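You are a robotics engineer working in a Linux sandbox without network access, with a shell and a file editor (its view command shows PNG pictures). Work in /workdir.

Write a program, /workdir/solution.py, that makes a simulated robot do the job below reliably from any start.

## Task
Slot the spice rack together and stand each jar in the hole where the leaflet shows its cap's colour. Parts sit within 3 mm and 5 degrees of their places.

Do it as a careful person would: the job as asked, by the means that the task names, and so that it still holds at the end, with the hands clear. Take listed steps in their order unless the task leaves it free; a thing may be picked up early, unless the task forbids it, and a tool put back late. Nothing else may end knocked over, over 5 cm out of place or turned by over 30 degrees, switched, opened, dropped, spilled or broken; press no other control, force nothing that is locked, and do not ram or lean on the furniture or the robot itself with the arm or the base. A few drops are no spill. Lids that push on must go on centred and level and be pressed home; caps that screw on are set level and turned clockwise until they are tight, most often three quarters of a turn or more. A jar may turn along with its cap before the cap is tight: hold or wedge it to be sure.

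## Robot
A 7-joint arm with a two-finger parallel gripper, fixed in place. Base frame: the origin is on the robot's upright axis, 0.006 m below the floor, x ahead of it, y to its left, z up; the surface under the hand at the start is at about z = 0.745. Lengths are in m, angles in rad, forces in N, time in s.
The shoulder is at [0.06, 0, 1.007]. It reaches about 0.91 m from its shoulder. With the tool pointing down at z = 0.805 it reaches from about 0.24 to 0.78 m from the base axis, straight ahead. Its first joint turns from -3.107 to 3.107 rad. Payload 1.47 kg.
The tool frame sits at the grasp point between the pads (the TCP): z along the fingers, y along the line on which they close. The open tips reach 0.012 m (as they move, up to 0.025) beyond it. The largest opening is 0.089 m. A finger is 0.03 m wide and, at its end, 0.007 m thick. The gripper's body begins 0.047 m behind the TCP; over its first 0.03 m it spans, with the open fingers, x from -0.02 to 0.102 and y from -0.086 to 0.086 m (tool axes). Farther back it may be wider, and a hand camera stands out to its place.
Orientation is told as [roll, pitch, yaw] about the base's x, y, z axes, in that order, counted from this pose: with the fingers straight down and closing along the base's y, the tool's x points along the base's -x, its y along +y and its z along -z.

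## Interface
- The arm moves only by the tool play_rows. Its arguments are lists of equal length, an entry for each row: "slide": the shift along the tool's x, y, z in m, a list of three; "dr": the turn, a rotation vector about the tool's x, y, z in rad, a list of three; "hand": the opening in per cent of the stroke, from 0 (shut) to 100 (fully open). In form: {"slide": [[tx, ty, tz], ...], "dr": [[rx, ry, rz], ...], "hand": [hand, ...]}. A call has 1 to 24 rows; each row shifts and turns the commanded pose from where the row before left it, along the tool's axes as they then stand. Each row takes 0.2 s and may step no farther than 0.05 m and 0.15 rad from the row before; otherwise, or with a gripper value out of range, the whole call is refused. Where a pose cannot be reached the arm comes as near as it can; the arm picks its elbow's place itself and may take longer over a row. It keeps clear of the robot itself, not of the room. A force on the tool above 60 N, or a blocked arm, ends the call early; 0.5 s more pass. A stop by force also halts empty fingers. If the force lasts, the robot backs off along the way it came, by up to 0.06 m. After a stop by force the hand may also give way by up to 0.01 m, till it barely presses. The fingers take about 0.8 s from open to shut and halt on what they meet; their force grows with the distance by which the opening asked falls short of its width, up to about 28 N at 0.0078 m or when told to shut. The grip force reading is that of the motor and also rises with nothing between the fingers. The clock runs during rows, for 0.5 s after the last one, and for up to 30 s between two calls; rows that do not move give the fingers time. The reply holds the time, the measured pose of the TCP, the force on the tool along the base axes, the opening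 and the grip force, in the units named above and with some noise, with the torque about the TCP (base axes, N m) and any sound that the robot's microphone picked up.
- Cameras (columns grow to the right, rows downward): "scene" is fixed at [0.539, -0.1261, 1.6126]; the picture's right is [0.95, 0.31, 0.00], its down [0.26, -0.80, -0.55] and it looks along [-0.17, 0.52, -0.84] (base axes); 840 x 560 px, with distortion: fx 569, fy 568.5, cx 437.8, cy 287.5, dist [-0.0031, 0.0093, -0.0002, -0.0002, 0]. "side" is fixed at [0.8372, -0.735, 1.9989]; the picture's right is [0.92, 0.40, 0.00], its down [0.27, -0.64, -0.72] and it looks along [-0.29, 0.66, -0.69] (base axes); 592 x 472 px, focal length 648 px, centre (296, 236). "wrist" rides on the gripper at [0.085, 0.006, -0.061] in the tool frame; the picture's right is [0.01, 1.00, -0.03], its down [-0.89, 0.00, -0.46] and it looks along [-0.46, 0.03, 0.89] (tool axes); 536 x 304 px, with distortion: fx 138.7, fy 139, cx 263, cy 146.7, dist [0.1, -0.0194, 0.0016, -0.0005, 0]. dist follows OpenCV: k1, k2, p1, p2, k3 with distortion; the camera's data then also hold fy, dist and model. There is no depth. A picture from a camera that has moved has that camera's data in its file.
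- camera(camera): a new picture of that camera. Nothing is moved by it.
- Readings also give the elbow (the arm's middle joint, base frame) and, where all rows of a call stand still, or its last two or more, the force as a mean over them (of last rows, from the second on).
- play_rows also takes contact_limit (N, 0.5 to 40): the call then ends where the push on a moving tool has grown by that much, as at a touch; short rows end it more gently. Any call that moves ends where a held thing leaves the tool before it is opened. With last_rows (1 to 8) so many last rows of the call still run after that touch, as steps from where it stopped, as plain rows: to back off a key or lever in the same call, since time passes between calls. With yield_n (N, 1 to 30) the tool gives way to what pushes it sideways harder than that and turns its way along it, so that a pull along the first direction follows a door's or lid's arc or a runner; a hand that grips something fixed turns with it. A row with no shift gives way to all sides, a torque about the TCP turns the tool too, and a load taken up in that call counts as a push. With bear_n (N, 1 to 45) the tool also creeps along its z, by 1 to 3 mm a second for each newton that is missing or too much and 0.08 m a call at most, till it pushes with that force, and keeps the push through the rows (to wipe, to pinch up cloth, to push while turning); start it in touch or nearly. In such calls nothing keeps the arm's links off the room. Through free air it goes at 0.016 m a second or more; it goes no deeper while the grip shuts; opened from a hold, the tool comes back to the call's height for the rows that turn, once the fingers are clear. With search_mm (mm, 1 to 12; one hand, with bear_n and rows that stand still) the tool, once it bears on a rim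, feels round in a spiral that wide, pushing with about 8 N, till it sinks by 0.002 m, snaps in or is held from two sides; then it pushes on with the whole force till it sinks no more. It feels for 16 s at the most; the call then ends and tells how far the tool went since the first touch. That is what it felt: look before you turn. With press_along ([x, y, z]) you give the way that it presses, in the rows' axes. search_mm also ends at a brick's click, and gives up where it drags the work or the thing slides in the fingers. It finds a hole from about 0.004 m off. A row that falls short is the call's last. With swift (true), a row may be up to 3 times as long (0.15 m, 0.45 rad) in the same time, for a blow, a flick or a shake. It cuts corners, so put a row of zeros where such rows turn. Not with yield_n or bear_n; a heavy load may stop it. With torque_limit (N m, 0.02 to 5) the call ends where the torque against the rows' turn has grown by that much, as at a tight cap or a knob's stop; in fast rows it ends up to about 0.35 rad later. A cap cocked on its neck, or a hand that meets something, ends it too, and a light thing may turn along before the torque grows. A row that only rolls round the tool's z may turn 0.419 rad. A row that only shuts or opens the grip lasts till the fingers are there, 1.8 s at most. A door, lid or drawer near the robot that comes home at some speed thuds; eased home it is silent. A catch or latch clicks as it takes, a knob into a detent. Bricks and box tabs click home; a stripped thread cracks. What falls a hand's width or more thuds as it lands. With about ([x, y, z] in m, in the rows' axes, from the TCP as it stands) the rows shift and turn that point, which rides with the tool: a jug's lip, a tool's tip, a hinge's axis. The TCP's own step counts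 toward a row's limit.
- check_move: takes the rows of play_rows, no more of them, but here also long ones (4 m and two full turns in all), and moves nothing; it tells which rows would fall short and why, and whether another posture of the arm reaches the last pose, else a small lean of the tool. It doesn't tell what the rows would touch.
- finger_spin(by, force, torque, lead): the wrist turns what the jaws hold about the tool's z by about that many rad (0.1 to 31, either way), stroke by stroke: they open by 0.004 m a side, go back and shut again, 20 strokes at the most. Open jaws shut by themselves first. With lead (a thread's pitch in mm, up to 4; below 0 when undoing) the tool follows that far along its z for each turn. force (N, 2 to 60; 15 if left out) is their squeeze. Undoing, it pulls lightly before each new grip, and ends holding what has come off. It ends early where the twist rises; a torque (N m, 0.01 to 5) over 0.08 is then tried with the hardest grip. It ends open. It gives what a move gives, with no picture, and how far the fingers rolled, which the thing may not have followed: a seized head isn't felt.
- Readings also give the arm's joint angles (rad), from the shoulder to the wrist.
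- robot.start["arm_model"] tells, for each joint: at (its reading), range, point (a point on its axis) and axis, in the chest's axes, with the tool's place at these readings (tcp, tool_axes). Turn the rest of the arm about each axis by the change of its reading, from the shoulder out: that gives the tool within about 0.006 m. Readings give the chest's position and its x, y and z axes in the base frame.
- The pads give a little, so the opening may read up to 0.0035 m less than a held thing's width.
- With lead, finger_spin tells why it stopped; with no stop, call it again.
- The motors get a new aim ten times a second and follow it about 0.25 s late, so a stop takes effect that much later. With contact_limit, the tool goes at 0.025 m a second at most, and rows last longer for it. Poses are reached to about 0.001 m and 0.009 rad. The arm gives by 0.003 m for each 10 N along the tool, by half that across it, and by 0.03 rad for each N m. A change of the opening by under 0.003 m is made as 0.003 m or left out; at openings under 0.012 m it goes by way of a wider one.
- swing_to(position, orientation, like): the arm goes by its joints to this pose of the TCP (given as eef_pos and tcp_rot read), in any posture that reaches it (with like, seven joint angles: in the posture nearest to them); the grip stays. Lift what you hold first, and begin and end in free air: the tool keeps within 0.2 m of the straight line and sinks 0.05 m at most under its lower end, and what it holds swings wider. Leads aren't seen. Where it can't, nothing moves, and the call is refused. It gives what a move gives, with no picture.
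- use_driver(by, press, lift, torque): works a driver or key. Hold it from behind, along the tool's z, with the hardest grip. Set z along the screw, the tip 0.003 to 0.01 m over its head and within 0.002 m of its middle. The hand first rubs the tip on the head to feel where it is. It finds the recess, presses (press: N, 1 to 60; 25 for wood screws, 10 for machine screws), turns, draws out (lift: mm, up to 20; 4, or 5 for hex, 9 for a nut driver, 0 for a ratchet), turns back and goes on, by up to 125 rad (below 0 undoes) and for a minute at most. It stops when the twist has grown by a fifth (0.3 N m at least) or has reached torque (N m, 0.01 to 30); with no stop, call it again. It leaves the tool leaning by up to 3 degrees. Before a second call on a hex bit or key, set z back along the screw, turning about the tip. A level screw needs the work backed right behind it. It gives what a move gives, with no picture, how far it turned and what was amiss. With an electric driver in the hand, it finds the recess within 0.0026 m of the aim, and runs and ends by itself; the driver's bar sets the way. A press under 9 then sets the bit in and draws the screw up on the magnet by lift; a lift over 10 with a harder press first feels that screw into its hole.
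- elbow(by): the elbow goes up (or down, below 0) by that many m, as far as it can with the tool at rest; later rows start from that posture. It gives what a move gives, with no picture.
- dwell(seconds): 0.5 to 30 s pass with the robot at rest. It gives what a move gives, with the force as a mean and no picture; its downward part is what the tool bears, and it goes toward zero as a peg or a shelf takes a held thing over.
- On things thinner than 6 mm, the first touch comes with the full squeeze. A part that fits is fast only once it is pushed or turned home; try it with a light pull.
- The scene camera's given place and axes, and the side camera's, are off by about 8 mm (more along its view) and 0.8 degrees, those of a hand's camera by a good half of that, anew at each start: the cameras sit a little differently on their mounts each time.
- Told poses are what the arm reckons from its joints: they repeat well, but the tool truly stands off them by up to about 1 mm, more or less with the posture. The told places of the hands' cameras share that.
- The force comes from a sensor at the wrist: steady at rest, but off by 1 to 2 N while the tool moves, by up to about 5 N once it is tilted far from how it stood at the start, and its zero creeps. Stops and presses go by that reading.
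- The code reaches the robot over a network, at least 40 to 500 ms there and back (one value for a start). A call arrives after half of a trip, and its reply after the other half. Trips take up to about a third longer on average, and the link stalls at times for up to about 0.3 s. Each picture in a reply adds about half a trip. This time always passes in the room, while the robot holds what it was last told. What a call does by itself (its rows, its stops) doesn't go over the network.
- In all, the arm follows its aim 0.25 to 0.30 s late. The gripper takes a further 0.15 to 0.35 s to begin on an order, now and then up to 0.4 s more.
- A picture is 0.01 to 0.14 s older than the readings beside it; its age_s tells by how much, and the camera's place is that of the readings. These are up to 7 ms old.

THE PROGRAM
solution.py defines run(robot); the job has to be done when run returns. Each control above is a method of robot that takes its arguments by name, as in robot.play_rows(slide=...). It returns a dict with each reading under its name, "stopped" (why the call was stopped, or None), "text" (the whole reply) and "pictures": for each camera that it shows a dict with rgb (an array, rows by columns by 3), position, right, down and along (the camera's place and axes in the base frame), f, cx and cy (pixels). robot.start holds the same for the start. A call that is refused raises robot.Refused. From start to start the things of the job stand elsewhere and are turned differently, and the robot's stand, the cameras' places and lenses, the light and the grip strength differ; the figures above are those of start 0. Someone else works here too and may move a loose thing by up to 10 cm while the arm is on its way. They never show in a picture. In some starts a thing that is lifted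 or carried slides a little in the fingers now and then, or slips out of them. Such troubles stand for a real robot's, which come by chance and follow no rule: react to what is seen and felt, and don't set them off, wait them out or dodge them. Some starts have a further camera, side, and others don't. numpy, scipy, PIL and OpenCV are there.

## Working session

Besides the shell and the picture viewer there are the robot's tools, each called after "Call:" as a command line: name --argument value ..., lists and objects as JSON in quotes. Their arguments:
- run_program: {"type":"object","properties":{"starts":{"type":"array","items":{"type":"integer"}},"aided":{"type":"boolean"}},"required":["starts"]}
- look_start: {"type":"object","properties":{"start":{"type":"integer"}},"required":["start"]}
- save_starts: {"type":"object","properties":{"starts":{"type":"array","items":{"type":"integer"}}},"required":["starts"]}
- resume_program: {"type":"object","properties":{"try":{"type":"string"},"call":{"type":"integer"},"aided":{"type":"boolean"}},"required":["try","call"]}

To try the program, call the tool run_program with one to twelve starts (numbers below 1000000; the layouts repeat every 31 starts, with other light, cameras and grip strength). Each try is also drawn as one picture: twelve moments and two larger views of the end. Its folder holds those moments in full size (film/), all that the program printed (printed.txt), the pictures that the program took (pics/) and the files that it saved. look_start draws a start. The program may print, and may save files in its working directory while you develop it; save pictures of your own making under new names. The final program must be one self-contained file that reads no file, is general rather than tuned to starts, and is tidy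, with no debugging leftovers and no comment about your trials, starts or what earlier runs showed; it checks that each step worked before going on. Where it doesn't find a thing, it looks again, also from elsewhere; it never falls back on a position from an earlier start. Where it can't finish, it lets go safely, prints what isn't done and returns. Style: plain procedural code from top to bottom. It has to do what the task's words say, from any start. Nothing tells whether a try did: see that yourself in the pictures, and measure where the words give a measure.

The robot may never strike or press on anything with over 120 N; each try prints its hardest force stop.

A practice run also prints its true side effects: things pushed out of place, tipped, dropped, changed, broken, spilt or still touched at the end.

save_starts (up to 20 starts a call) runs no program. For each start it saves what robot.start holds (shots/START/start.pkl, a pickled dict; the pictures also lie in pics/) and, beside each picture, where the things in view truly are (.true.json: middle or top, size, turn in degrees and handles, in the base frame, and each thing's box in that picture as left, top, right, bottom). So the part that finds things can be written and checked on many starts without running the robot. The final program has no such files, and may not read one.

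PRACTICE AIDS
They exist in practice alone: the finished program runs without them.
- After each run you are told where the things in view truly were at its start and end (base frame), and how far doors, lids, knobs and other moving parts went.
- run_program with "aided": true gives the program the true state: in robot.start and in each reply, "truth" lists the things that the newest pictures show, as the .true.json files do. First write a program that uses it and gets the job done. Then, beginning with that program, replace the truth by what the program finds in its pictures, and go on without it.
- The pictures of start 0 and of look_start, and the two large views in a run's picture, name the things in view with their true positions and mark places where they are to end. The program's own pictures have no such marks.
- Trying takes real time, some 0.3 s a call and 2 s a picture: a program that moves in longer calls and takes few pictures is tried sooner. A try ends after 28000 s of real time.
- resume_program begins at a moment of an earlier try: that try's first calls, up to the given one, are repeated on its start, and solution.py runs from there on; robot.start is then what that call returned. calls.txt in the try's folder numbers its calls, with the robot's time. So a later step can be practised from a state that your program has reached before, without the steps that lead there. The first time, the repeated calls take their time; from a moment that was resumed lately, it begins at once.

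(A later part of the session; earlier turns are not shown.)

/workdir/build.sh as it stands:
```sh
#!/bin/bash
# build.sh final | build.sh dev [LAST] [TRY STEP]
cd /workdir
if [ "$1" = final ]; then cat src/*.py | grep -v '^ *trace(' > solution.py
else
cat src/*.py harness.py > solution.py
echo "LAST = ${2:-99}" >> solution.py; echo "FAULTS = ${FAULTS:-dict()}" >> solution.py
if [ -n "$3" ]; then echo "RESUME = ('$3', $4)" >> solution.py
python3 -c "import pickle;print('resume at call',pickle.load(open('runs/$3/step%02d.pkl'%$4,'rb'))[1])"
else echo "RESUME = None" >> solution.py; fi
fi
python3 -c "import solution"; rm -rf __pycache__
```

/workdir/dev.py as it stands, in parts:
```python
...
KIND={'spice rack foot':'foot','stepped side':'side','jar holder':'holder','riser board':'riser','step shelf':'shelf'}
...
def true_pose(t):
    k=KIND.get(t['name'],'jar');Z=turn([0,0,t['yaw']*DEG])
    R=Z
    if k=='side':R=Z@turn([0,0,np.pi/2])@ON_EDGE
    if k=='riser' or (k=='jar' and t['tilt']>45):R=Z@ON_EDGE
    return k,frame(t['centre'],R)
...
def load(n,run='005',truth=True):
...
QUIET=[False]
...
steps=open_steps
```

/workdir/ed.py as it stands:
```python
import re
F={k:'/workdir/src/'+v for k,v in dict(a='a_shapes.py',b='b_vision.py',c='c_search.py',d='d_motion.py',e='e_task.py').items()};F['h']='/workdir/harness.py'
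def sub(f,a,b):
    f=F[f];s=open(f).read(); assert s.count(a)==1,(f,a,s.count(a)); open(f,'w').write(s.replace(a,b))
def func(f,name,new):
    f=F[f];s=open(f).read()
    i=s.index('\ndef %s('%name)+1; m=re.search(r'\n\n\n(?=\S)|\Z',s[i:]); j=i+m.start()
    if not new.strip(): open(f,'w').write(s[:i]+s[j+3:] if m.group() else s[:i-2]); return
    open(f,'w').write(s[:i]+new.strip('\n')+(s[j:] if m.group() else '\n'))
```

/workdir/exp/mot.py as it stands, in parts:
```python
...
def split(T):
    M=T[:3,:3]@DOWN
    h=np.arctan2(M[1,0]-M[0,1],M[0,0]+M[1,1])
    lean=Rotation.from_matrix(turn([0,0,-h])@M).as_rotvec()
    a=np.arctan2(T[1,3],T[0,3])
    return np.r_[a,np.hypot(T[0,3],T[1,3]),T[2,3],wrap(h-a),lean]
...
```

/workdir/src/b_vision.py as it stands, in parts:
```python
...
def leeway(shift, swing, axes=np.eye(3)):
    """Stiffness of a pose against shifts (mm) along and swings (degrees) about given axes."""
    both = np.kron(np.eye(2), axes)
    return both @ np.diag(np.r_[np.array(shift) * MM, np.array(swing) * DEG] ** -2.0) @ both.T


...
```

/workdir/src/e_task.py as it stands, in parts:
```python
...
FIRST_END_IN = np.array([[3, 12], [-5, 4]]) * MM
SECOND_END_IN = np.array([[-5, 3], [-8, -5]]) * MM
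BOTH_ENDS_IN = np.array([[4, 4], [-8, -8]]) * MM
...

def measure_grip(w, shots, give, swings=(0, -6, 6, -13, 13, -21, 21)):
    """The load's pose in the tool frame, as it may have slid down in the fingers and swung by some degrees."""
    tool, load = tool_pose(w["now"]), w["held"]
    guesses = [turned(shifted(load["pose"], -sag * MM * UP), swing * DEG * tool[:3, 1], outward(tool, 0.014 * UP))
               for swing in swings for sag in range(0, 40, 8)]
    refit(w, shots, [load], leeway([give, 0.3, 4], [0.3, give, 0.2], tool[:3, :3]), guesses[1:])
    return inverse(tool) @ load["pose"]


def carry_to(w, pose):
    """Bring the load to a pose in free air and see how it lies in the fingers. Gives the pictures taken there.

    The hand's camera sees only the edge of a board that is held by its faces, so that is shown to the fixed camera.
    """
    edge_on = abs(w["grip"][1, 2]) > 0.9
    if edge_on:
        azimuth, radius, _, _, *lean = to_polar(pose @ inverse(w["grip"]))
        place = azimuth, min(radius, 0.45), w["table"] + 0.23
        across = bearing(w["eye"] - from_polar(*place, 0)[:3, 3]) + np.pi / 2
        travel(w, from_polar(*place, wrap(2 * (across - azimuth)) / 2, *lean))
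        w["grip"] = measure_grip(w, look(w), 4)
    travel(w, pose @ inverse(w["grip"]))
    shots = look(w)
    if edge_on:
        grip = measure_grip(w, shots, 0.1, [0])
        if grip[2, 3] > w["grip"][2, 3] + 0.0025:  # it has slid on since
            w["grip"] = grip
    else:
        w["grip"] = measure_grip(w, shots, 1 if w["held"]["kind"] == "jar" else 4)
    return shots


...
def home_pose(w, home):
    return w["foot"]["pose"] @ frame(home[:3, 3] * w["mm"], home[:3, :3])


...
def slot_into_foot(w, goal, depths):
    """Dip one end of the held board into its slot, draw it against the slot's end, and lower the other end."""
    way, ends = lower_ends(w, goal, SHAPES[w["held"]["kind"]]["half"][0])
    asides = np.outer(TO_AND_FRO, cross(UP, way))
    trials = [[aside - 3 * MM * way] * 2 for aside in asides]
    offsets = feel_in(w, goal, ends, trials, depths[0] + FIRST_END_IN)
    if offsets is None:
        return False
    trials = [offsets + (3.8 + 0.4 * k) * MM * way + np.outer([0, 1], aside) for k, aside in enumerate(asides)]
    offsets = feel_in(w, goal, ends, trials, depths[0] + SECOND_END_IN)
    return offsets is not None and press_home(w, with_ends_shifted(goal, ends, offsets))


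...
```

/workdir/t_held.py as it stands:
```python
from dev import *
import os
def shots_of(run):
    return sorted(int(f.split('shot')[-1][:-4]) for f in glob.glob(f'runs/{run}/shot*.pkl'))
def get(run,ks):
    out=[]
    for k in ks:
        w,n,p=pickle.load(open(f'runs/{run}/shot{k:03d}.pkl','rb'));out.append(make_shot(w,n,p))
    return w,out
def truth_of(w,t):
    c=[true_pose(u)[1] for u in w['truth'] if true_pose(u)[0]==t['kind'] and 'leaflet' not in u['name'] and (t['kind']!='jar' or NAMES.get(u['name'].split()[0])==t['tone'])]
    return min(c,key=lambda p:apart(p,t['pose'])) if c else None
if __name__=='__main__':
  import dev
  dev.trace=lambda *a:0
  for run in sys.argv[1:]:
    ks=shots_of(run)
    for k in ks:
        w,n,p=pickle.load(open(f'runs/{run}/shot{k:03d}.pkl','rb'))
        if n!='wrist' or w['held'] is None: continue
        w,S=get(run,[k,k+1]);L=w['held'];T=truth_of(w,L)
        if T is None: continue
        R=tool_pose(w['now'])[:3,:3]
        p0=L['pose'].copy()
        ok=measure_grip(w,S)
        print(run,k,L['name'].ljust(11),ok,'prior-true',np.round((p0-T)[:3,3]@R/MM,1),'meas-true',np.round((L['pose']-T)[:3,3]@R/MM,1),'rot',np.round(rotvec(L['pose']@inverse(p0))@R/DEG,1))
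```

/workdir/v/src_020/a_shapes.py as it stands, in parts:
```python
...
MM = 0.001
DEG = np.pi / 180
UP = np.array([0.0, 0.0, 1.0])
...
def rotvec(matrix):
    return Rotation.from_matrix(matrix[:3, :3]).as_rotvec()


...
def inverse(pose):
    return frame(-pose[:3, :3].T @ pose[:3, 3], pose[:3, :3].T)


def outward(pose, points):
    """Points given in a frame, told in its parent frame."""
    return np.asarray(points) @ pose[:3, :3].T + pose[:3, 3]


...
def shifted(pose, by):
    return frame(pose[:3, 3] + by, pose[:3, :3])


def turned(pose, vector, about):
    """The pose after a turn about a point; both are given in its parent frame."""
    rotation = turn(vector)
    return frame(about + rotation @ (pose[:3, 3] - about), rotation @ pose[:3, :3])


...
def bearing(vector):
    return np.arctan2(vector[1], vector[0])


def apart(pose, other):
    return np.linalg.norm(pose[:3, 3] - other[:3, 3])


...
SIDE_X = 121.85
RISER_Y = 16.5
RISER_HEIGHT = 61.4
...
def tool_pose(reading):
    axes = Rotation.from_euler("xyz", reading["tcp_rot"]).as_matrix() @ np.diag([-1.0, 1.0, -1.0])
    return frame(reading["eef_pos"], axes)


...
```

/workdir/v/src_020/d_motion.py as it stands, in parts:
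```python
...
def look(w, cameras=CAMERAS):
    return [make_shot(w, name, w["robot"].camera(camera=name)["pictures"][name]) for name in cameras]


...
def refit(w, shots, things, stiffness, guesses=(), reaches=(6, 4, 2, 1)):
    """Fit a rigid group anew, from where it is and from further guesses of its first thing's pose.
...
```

View /workdir/runs/022_start18/film.png

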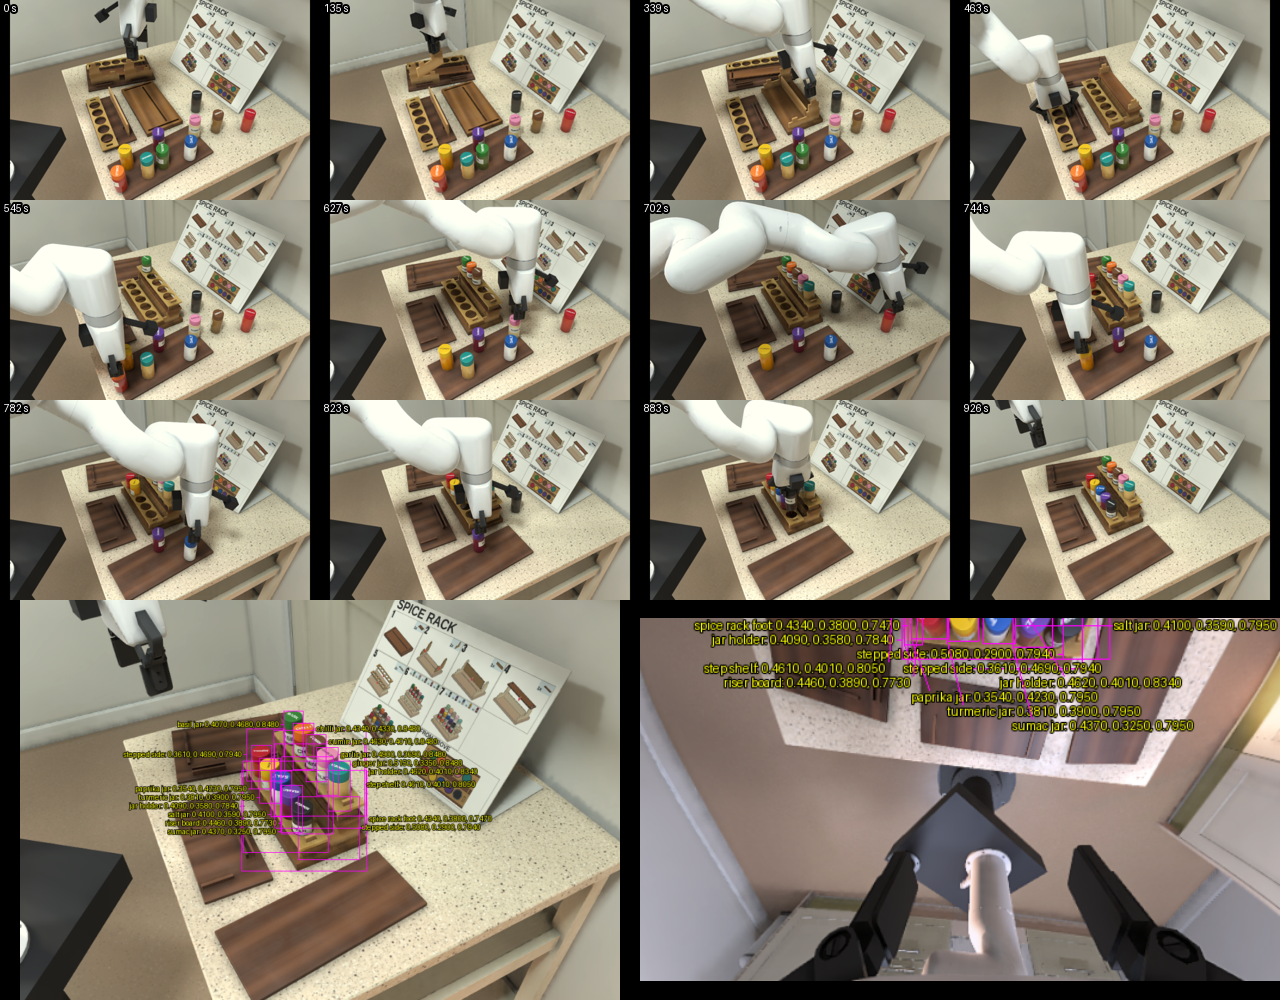

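```bash
cd /workdir && for s in 16 17 18; do awk '/STEP 3/,/STEP 4/' runs/022_start$s/trace.txt | grep -v "refit side\|STEP 4" | cut -c1-125; done; cat > t_q2.py <<'EOF'
from t_held import *
for R in ['022_start16','022_start17','022_start18']:
  for k in shots_of(R):
    if 60<k<170:
        w,n,p=pickle.load(open(f'runs/{R}/shot{k:03d}.pkl','rb'))
        if n=='wrist' and w['held'] is not None and w['held']['kind']=='riser':
            L=w['held'];u=[u for u in w['truth'] if 'riser' in u['name']][0];T=truth_of(w,L);F=w['foot']['pose'];tool=tool_pose(w['now'])
            print(R,k,'believed-true',np.round((L['pose']-T)[:3,3]@F[:3,:3]/MM,1),'tilt',u['tilt'],'yaw',u['yaw'],round(bearing(L['pose'][:3,0])/DEG,1),'grip',w['grip'][:3,3]/MM,'foot',np.round((F-truth_of(w,w['foot']))[:3,3]@F[:3,:3]/MM,1))
EOF
python3 t_q2.py
```

```text
[89] STEP 3 riser real 266 cpu 67 sim 218 [0.396, 0.229, 0.22, 1.881, -0.065, 0.942, 0.035]
[89] plan riser direct rank 0 gap 11.6 there 8.2 slack 0.02 take [ 0.95  0.42  0.81  1.35 -0.    0.  ] leave [ 0.83  0.56  0.
[92] refit riser 2.2 [213] [-0.3 -0.  -0.3] [ 0.  -0.1 -0. ]
[96] gripped 0.0054 0.0057 [0.1, -0.5, 0.3] [0.1, 0.02, 0.02]
[101] refit riser 1.99 [219] [-1.   0.4 -0.1] [ 0.5 -0.  -0.1]
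[104] refit riser 2.21 [162] [-0.   0.1  0.1] [-0.6 -0.   0. ]
[104] refit foot 1.57 [513, 86, 123] [ 0.1  0.4 -0. ] [-0.  -0.   0.1]
[106] peck False [[2.9, 0.4, 10.4], [2.7, 0.2, 19.2]] [0.0, -0.4, -0.2] [0.08, 0.05, 0.03]
[108] peck False [[3.4, 0.3, 10.3], [3.2, 0.2, 18.9]] [-0.3, -0.4, 0.1] [0.06, 0.01, 0.02]
[110] peck False [[3.3, 1.8, 11.2], [3.2, 1.7, 19.8]] [-0.4, -0.1, 0.6] [0.11, 0.02, 0.02]
[112] peck True [[3.0, -0.5, 7.2], [2.8, -0.7, 15.8]] [0.2, -0.1, 0.0] [0.07, 0.02, 0.0]
[114] peck False [[-0.5, -0.5, 3.1], [-0.5, -1.0, 6.0]] [0.1, -0.7, 0.1] [0.08, 0.0, 0.01]
[116] peck True [[-0.9, -0.7, 3.3], [-0.9, -0.8, 6.0]] [0.1, -0.3, -0.4] [0.07, 0.02, 0.01]
[117] down [0.3 0.7 0.7] [0.5, -0.6, 0.6] [0.05, -0.03, -0.01]
[124] refit foot 1.77 [670, 245, 300] [-1.8 -0.4 -0. ] [-0.  0.  0.]
[124] refit riser 1.86 [375] [ 0.5 -1.3 -0.1] [-0.6  0.   0.5]
[124] sits riser [-0.4 -0.3 -0.5] [ 0.7  0.1 -0. ]
[88] STEP 3 riser real 286 cpu 69 sim 240 [-0.187, 0.054, 0.25, 2.129, -0.021, 0.86, 0.012]
[88] plan riser direct rank 1 gap 11.6 there 11.6 slack 0.02 take [0.4  0.34 0.81 1.31 0.   0.  ] leave [ 0.26  0.5   0.8   1
[91] refit riser 1.82 [203] [0.7 0.  0. ] [ 0.   0.1 -0. ]
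[95] gripped 0.0064 0.0063 [-0.3, 0.0, 0.4] [0.11, -0.03, 0.04]
[99] refit riser 1.98 [234] [ 0.6  3.7 -0.3] [-0.5  0.2  0.8]
[102] refit riser 1.84 [196] [ 0.1  3.6 -0.2] [-0.4 -0.   0. ]
[102] refit foot 1.76 [503, 106, 123] [ 0.   0.5 -0. ] [-0. -0.  0.]
[104] peck True [[3.1, -0.3, 7.1], [2.9, 0.0, 16.5]] [-0.5, -0.3, -0.9] [0.04, -0.02, 0.04]
[106] peck False [[-1.2, -0.1, 5.8], [-1.3, 0.7, 9.8]] [-0.5, -0.5, -0.6] [0.05, -0.01, 0.04]
[108] peck False [[-1.2, -0.8, 5.2], [-1.4, -0.5, 13.6]] [-0.1, -0.4, -1.0] [0.06, -0.05, 0.04]
[110] peck False [[-2.4, -0.4, 5.1], [-2.5, 1.1, 10.0]] [-0.2, -0.2, -0.9] [0.03, -0.04, 0.01]
[112] peck False [[-1.8, -0.1, 4.8], [-1.8, -1.0, 8.4]] [-0.2, 0.0, -0.1] [0.12, -0.02, 0.01]
[114] peck False [[-1.8, -0.0, 5.1], [-1.9, 1.7, 9.6]] [-0.3, -0.3, -1.0] [0.05, -0.01, -0.01]
[116] peck False [[-2.5, 0.3, 4.8], [-2.6, -0.6, 9.3]] [-0.2, -0.2, -0.9] [0.03, -0.04, 0.01]
[118] peck True [[-3.4, -0.6, 4.2], [-3.5, 2.8, 8.7]] [-0.2, -0.3, -0.7] [0.07, -0.05, 0.0]
[119] down [0.2 1.  6.2] [-0.2, -0.4, -0.2] [0.17, -0.03, 0.01]
[120] down [ 0.7 -0.1  3.6] [-0.2, -0.3, -0.1] [0.13, -0.02, 0.03]
[127] refit foot 1.82 [693, 297, 276] [-3.   2.2 -0. ] [-0.   0.   0.3]
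[127] refit riser 2.15 [389] [ 0.5 -4.5  0.2] [-0.7 -0.4  0.3]
[127] sits riser [-0.4 -0.3 -0.9] [0.8 0.1 0.1]
[86] STEP 3 riser real 245 cpu 46 sim 224 [0.658, 0.173, -0.101, 1.981, 0.019, 0.897, -0.047]
[86] plan riser direct rank 0 gap 11.6 there 8.5 slack 0.02 take [ 0.87  0.42  0.8   1.34  0.   -0.  ] leave [ 0.82  0.55  0.
[89] refit riser 2.18 [231] [-0.4 -0.   0.5] [ 0.  -0.1  0. ]
[93] gripped 0.0057 0.0057 [-0.1, 0.1, 0.7] [-0.07, -0.09, 0.0]
[97] refit riser 2.14 [221] [0.6 0.1 0.1] [ 0.8 -0.2 -0.1]
[100] refit riser 2.21 [186] [ 0.  -1.2  0.2] [-0.6 -0.   0. ]
[100] refit foot 1.75 [520, 128, 139] [-0.2  0.5  0. ] [-0.  -0.   0.1]
[102] peck False [[3.9, -0.0, 11.3], [3.7, -0.9, 20.3]] [-0.4, 0.5, 0.1] [-0.06, -0.08, 0.0]
[104] peck False [[3.6, 0.2, 10.2], [3.4, -0.7, 19.2]] [0.0, 0.2, -0.1] [-0.04, 0.0, 0.02]
[106] peck False [[2.9, 1.9, 11.2], [2.7, 1.0, 19.7]] [0.3, 0.3, 0.5] [0.04, 0.09, 0.01]
[108] peck True [[3.7, -0.3, 6.7], [3.5, -1.2, 15.7]] [0.6, 0.2, 0.0] [-0.01, 0.04, 0.02]
[110] peck False [[-0.6, -0.9, 7.1], [-0.7, -1.7, 13.1]] [-0.1, 0.3, 0.1] [0.03, 0.04, 0.0]
[112] peck False [[-1.8, -1.4, 6.5], [-1.9, -1.8, 13.8]] [-0.3, 0.0, -0.2] [0.05, 0.0, 0.01]
[114] peck False [[-2.5, -0.7, 6.7], [-2.7, -0.1, 14.4]] [0.1, 0.1, 0.3] [-0.01, 0.01, 0.0]
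[116] peck False [[-2.7, -1.1, 6.5], [-2.8, -2.0, 11.7]] [-0.4, 0.3, 0.2] [-0.03, -0.03, 0.01]
[118] peck False [[-2.9, -0.5, 6.2], [-3.1, 0.5, 15.4]] [-0.2, 0.0, 0.3] [0.05, 0.0, 0.02]
[120] peck False [[-4.2, -2.1, 6.2], [-4.2, -2.6, 11.0]] [0.3, 0.0, 0.1] [0.02, 0.05, 0.02]
[122] peck False [[-3.2, -1.0, 6.0], [-3.4, 2.9, 14.1]] [0.4, 0.2, 0.0] [-0.01, 0.04, 0.0]
[124] peck False [[-4.2, -1.3, 5.8], [-4.4, -1.7, 14.8]] [0.0, -0.3, 1.1] [0.0, 0.11, 0.04]
[126] peck False [[-5.1, -1.7, 5.9], [-5.2, 0.7, 12.2]] [-0.4, 0.4, 0.1] [-0.02, -0.02, 0.0]
[130] refit riser 2.12 [227] [ 0.6 -5.3 -0.1] [ 0.3 -0.  -0.2]
[133] refit riser 2.23 [197] [ 0.  -0.8  0.3] [-0.8 -0.   0. ]
[133] refit foot 1.74 [500, 137, 149] [-5.6  0.1 -0. ] [-0.  -0.   0.7]
[135] peck True [[3.6, -0.5, 5.5], [3.4, -0.7, 15.9]] [0.0, -0.2, -0.7] [-0.01, 0.03, 0.0]
[137] peck True [[-0.6, 0.1, 2.7], [-0.6, 0.1, 6.0]] [0.0, 0.0, -0.4] [-0.01, -0.02, 0.02]
[138] down [-0.4  0.7  1.2] [-0.1, -0.4, 0.7] [0.09, 0.04, 0.03]
[145] refit foot 1.76 [656, 297, 262] [-1.6  0.9 -0. ] [0.  0.  0.1]
[145] refit riser 1.99 [394] [-0.1 -1.8  0.3] [-0.4  0.1  0.8]
[145] sits riser [ 0.1 -0.5 -0.5] [ 0.5  0.1 -0. ]
022_start16 100 believed-true [0.3 0.2 0.8] tilt 0 yaw 20.0 19.6 grip [-24.008  -0.     26.056] foot [ 0.1 -1.3  0.1]
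022_start16 103 believed-true [ 0.5 -0.4  0.6] tilt 0 yaw 121.0 121.0 grip [-24.993  -0.073  25.689] foot [ 0.1 -1.3  0.1]
022_start17 98 believed-true [ 0.8 -0.2  0.4] tilt 0 yaw 38.0 37.7 grip [ 0.333 -0.    27.82 ] foot [-0.   0.2 -0.4]
022_start17 101 believed-true [ 0.2 -0.4  3.7] tilt 1 yaw 91.0 91.7 grip [ 0.893 -0.305 24.077] foot [-0.   0.2 -0.4]
022_start18 96 believed-true [-0.4 -0.2 -1.2] tilt 0 yaw 23.0 23.1 grip [-25.079  -0.     26.609] foot [ 0.2 -0.4 -1.4]
022_start18 99 believed-true [ 0.7  0.3 -0.7] tilt 0 yaw 128.0 127.7 grip [-24.505   0.138  26.506] foot [ 0.2 -0.4 -1.4]
022_start18 129 believed-true [ 0.  -0.4  4.9] tilt 1 yaw 23.0 23.2 grip [-24.505   0.138  26.506] foot [ 5.6  0.8 -1.4]
022_start18 132 believed-true [ 0.   0.6 -0.8] tilt 1 yaw 128.0 127.9 grip [-23.909   0.009  31.855] foot [ 5.6  0.8 -1.4]
```

```bash
cd /workdir && cat > t_dims.py <<'EOF'
from t_held import *
import collections
D=collections.defaultdict(list)
for d in sorted(glob.glob('runs/01[3-9]*')+glob.glob('runs/02*')):
    run=d[5:];ks=shots_of(run);T=[]
    for k in ks[-5:]:
        w=pickle.load(open(f'{d}/shot{k:03d}.pkl','rb'))[0]
        if w['truth'] and len(w['truth'])>=len(T): T=w['truth']
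    if not T or not w['order']: continue
    w=dict(w,mm=T[0]['size'][0]/270,foot=dict(pose=true_pose(T[0])[1]),things=[])
    for i,(name,home,_) in enumerate(steps(w)[:6]):
        g=home_pose(w,home);p=min([true_pose(u)[1] for u in T if KIND.get(u['name'])==name] or [np.eye(4)],key=lambda p:apart(p,g))
        if apart(p,g)<0.004: D[i,name].append((p-g)[:3,3]@w['foot']['pose'][:3,:3]/MM)
for k,v in sorted(D.items()): print(k,len(v),np.mean(v,0),np.std(v,0))
EOF
python3 t_dims.py; grep "refit" runs/022_start18/trace.txt | awk '{print}' | python3 -c "
import sys,re
for l in sys.stdin:
    v=re.findall(r'\[([^\]]*)\]',l)[2].split()
    if max(abs(float(x)) for x in v)>2.2: print(l.strip())"
```

```text
(0, 'side') 28 [-0.042 -0.149 -0.145] [0.486 0.69  0.469]
(1, 'side') 27 [ 0.012  0.39  -0.139] [0.482 0.732 0.476]
(2, 'riser') 25 [-0.269 -0.614 -0.249] [0.483 0.453 0.486]
(3, 'shelf') 20 [-0.241  0.564  0.172] [0.532 0.605 0.415]
(4, 'holder') 20 [0.036 0.197 0.121] [0.597 0.471 0.556]
(5, 'holder') 20 [0.136 0.513 0.003] [0.534 0.513 0.397]
[130] refit riser 2.12 [227] [ 0.6 -5.3 -0.1] [ 0.3 -0.  -0.2]
[133] refit foot 1.74 [500, 137, 149] [-5.6  0.1 -0. ] [-0.  -0.   0.7]
[350] refit yellow jar 2.05 [85] [-0.3  1.5 -3.2] [ 0.5 -0.5 -0. ]
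```

```bash
cd /workdir && cat > t_q2.py <<'EOF'
from t_held import *
QUIET[0]=True
def mg(w,S,lee,swings):
    tool, load = tool_pose(w["now"]), w["held"];load['pose']=tool@w['grip']
    guesses = [turned(shifted(load["pose"], -sag * MM * UP), swing * DEG * tool[:3, 1], outward(tool, 0.014 * UP)) for swing in swings for sag in range(0, 40, 8)]
    refit(w,S,[load],leeway(*lee,tool[:3,:3]),guesses[1:]);return load['pose']
E={}
for R in sorted(d[5:] for d in glob.glob('runs/01[89]*')+glob.glob('runs/02[02]*')):
  last=-99
  for k in shots_of(R):
        if k>330: break
        w,n,p=pickle.load(open(f'runs/{R}/shot{k:03d}.pkl','rb'))
        if n=='wrist' and w['held'] is not None and w['held']['kind'] in('side','riser'):
            first=k-last>5;last=k if first else -99
            w,S=get(R,[k,k+1]);L=w['held'];T=truth_of(w,L);A=tool_pose(w['now'])[:3,:3];p0=L['pose']
            if T is None: continue
            g=4 if first else 0.1
            P=[p0,mg(w,S,([g,.3,4],[.3,g,.2]),[0]),mg(w,S[1:],([g,.05,4],[.03,g,.03]),[0])]
            e=[np.r_[((p-T)[:3,3]@A/MM)[[0,2]],(rotvec(p@inverse(p0))@A/DEG)[1]] for p in P]
            E.setdefault((first,L['kind']),[]).append(e)
            if np.abs(e)[:,:2].max()>2: print(R,k,first,L['name'].ljust(6),*np.round(e,1),L['shown'])
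for k,v in E.items(): print(k,len(v),'median abs',*np.round(np.median(np.abs(v),0),1),'mean',*np.round(np.median(v,0),1))
EOF
python3 t_q2.py
```

```text
018_start35 100 False riser  [-0.3  0.1  0. ] [-0.3 -3.3  0. ] [-0.3 -1.7  0. ] 37
018_start35 106 False riser  [0.1 0.8 0. ] [ 0.1 -3.1  0. ] [ 0.1  0.8 -0. ] 91
019_start33 176 False riser  [-0.6  0.7  0. ] [-0.6  2.2  0. ] [-0.6  0.8  0.1] 66
019_start33 244 True riser  [-0.3  2.6  0. ] [-0.1  0.2  1.5] [-0.1 -0.2  1.5] 177
019_start39 121 True side   [  6.8 -23.7   0. ] [-0.1 -0.2  0.2] [-0.1  0.1  0.2] 122
019_start39 124 False side   [ -0.8 -14.8   0. ] [-0.8 -7.4  0. ] [-0.8 -8.7  0. ] 105
019_start39 163 True side   [ -0.2 -15.4   0. ] [-0.1 -0.4 -8. ] [ 0.  -0.4 -8. ] 120
020_start41 101 True riser  [ 1.4 -6.   0. ] [-0.8 -0.1 -0.1] [-0.8 -0.6  0.2] 177
020_start41 105 False riser  [ 0.9 -8.4  0. ] [ 0.9 -0.6  0. ] [0.9 0.9 0. ] 60
020_start41 126 True riser  [-0.6 -8.2  0. ] [-1.  -1.  -0.6] [-0.9 -1.5 -0.6] 186
020_start41 129 False riser  [-0.  -4.1  0. ] [-0.  0.  0.] [-0.   0.8  0. ] 131
022_start17 98 True riser  [-0.7 -0.4  0. ] [-0.1 -4.1  0.8] [ 0.3 -0.6  0.1] 179
022_start17 101 False riser  [-0.2 -3.7  0. ] [-0.2 -7.3  0. ] [-0.2 -1.5 -0. ] 89
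022_start18 99 False riser  [-0.7  0.7  0. ] [-0.7  1.9  0. ] [-0.7  2.2  0.1] 81
022_start18 129 True riser  [-0.4 -4.9  0. ] [ 0.2  0.5 -0.2] [ 0.2  0.3 -0.2] 177
(True, 'side') 23 median abs [0.5 0.3 0. ] [0.3 0.3 0.2] [0.2 0.4 0.1] mean [0.3 0.  0. ] [-0.  -0.3 -0.1] [ 0.  -0.3 -0. ]
(False, 'side') 23 median abs [0.4 0.7 0. ] [0.4 0.4 0. ] [0.4 0.5 0. ] mean [-0.1 -0.1  0. ] [-0.  -0.1  0. ] [-0.   0.1  0. ]
(True, 'riser') 13 median abs [0.4 0.8 0. ] [0.3 0.4 0.1] [0.4 0.2 0.2] mean [-0.3 -0.1  0. ] [ 0.1  0.2 -0.1] [ 0.2 -0.  -0.1]
(False, 'riser') 13 median abs [0.5 0.7 0. ] [0.5 1.5 0. ] [0.5 0.9 0. ] mean [-0.3  0.3  0. ] [-0.3  0.   0. ] [-0.3  0.8  0. ]
```

```bash
cd /workdir && cat > /tmp/e.py <<'EOF'
import sys; sys.path.insert(0,'/workdir')
from ed import *
func('e','measure_grip','''
def measure_grip(w, shots, give, wobble, swings=(0, -6, 6, -13, 13, -21, 21)):
    """The load's pose in the tool frame, as it may have slid down in the fingers and swung by some degrees.

    Give and wobble are its leeway along and across the pads, in millimetres and degrees.
    """
    tool, load = tool_pose(w["now"]), w["held"]
    guesses = [turned(shifted(load["pose"], -sag * MM * UP), swing * DEG * tool[:3, 1], outward(tool, 0.014 * UP))
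               for swing in swings for sag in range(0, 40, 8)]
    refit(w, shots, [load], leeway([give, wobble, 4], [wobble, give, 0.7 * wobble], tool[:3, :3]), guesses[1:])
    return inverse(tool) @ load["pose"]
''')
sub('e','measure_grip(w, look(w), 4)','measure_grip(w, look(w, ["scene"]), 4, 0.04)')
sub('e','measure_grip(w, shots, 0.1, [0])','measure_grip(w, shots[1:], 0.1, 0.04, [0])')
sub('e','''1 if w["held"]["kind"] == "jar" else 4)''','''1 if w["held"]["kind"] == "jar" else 4, 0.3)''')
sub('a','RISER_Y = 16.5','RISER_Y = 15.9')
sub('e','[[-5, 3], [-8, -5]]','[[-5, 3], [-6, -5]]')
sub('e','''trials = [offsets + (3.8 + 0.4 * k) * MM * way + np.outer([0, 1], aside) for k, aside in enumerate(asides)]''','''trials = [offsets + (3.7 + 0.5 * k) * MM * way + np.outer([0, 1], asides[k]) for k in range(5)]''')
EOF
python3 /tmp/e.py; ./build.sh dev; awk '/STEP 5/,/STEP 6/' runs/022_start17/trace.txt | grep -v "STEP 6" | cut -c1-125; grep "side" runs/022_start17/trace.txt | tail -12 | head -8
```

```text
[156] STEP 5 holder real 438 cpu 73 sim 378 [0.452, 0.068, -0.396, 2.117, 0.038, 0.86, -0.031]
[156] plan holder direct rank 0 gap 11.2 there 2.6 slack 0.02 take [ 0.73  0.57  0.77 -0.64  0.   -0.  ] leave [ 0.34  0.46  
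[159] refit holder 2.02 [669] [-0.1 -0.1  0. ] [ 0.  0. -0.]
[163] gripped 0.0568 0.057 [-0.3, -0.1, 0.2] [0.03, -0.11, 0.01]
[167] refit holder 1.52 [416] [-0.3 -0.3  0.2] [-0.   0.2  0.4]
[167] refit foot 1.53 [211, 28, 94, 0, 158] [ 1.2  0.9 -0. ] [ 0. -0.  0.]
[169] peck False [[0.3, -0.9, 15.8], [0.1, -0.4, 26.0]] [-0.3, -0.1, -0.5] [0.04, -0.06, 0.02]
[171] peck False [[-0.5, 0.2, 13.8], [-0.7, 0.7, 24.1]] [-0.2, 0.0, -0.4] [0.0, -0.03, 0.01]
[173] peck False [[0.6, 0.2, 13.2], [0.4, 0.7, 23.5]] [-0.2, 0.0, -0.3] [0.02, -0.04, 0.01]
[175] peck False [[0.2, 0.8, 13.0], [-0.0, 1.3, 23.3]] [-0.1, 0.1, -0.6] [-0.01, -0.02, 0.02]
[177] peck False [[0.3, 0.5, 12.4], [0.2, 1.0, 22.1]] [-0.1, 0.0, 0.1] [0.09, 0.0, 0.03]
[179] peck False [[1.1, 1.2, 12.2], [0.9, 1.7, 21.9]] [-0.1, 0.0, -0.2] [0.04, -0.01, 0.02]
[181] peck False [[-0.4, 0.5, 12.2], [-0.5, 1.0, 21.9]] [-0.4, -0.1, 0.0] [0.08, -0.03, 0.03]
[183] peck False [[1.5, 0.4, 12.2], [1.3, 0.6, 21.9]] [-0.4, -0.1, -0.1] [-0.04, -0.04, 0.0]
[185] peck False [[0.4, 1.8, 12.2], [0.2, 2.1, 21.9]] [-0.2, 0.0, 0.3] [0.01, -0.01, 0.04]
[187] peck True [[0.2, -0.3, 11.6], [0.0, 0.2, 21.2]] [-0.4, 0.1, 0.2] [0.05, -0.02, 0.05]
[189] peck True [[1.1, -1.1, 8.1], [1.1, -0.6, 11.1]] [-0.4, 0.2, -0.4] [0.0, -0.05, 0.01]
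[190] down [ 0.9 -0.2  0.7] [-0.4, 0.2, 0.5] [0.03, -0.01, 0.04]
[197] refit foot 1.55 [555, 185, 169, 15, 522] [-1.6 -0.1 -0. ] [-0.   0.  -0.1]
[197] refit holder 1.91 [1158] [ 1.1 -0.  -0.4] [ 0.3 -0.4 -0.3]
[197] sits holder [0.7 0.  0.3] [-0.2 -0.   0. ]
[197] refit side 2.29 [189] [ 0.1 -0.   0.5] [ 0.3  0.1 -0. ]
[197] refit side 2.3 [173] [-0.  -0.   0.1] [ 0.  -0.1 -0. ]
[88] refit side 2.4 [313] [-0.3 -1.   0.2] [ 0.3 -0.   0.6]
[88] sits side [ 0.4  0.9 -0.1] [-0.2  0.2 -0.2]
[88] refit side 2.45 [312] [ 0.3 -0.   0.5] [ 0.1 -0.1 -0. ]
[88] refit side 2.38 [293] [ 0.3 -0.  -0.2] [ 0.2  0.  -0. ]
[127] refit side 2.37 [300] [ 0.2 -0.   0.6] [ 0.1 -0.  -0. ]
[127] refit side 2.35 [279] [ 0.2 -0.  -0.1] [ 0.1  0.1 -0. ]
[156] refit side 2.25 [240] [ 0.2 -0.   0.6] [ 0.1  0.  -0. ]
[156] refit side 2.39 [237] [-0. -0.  0.] [ 0.1 -0.  -0. ]
```

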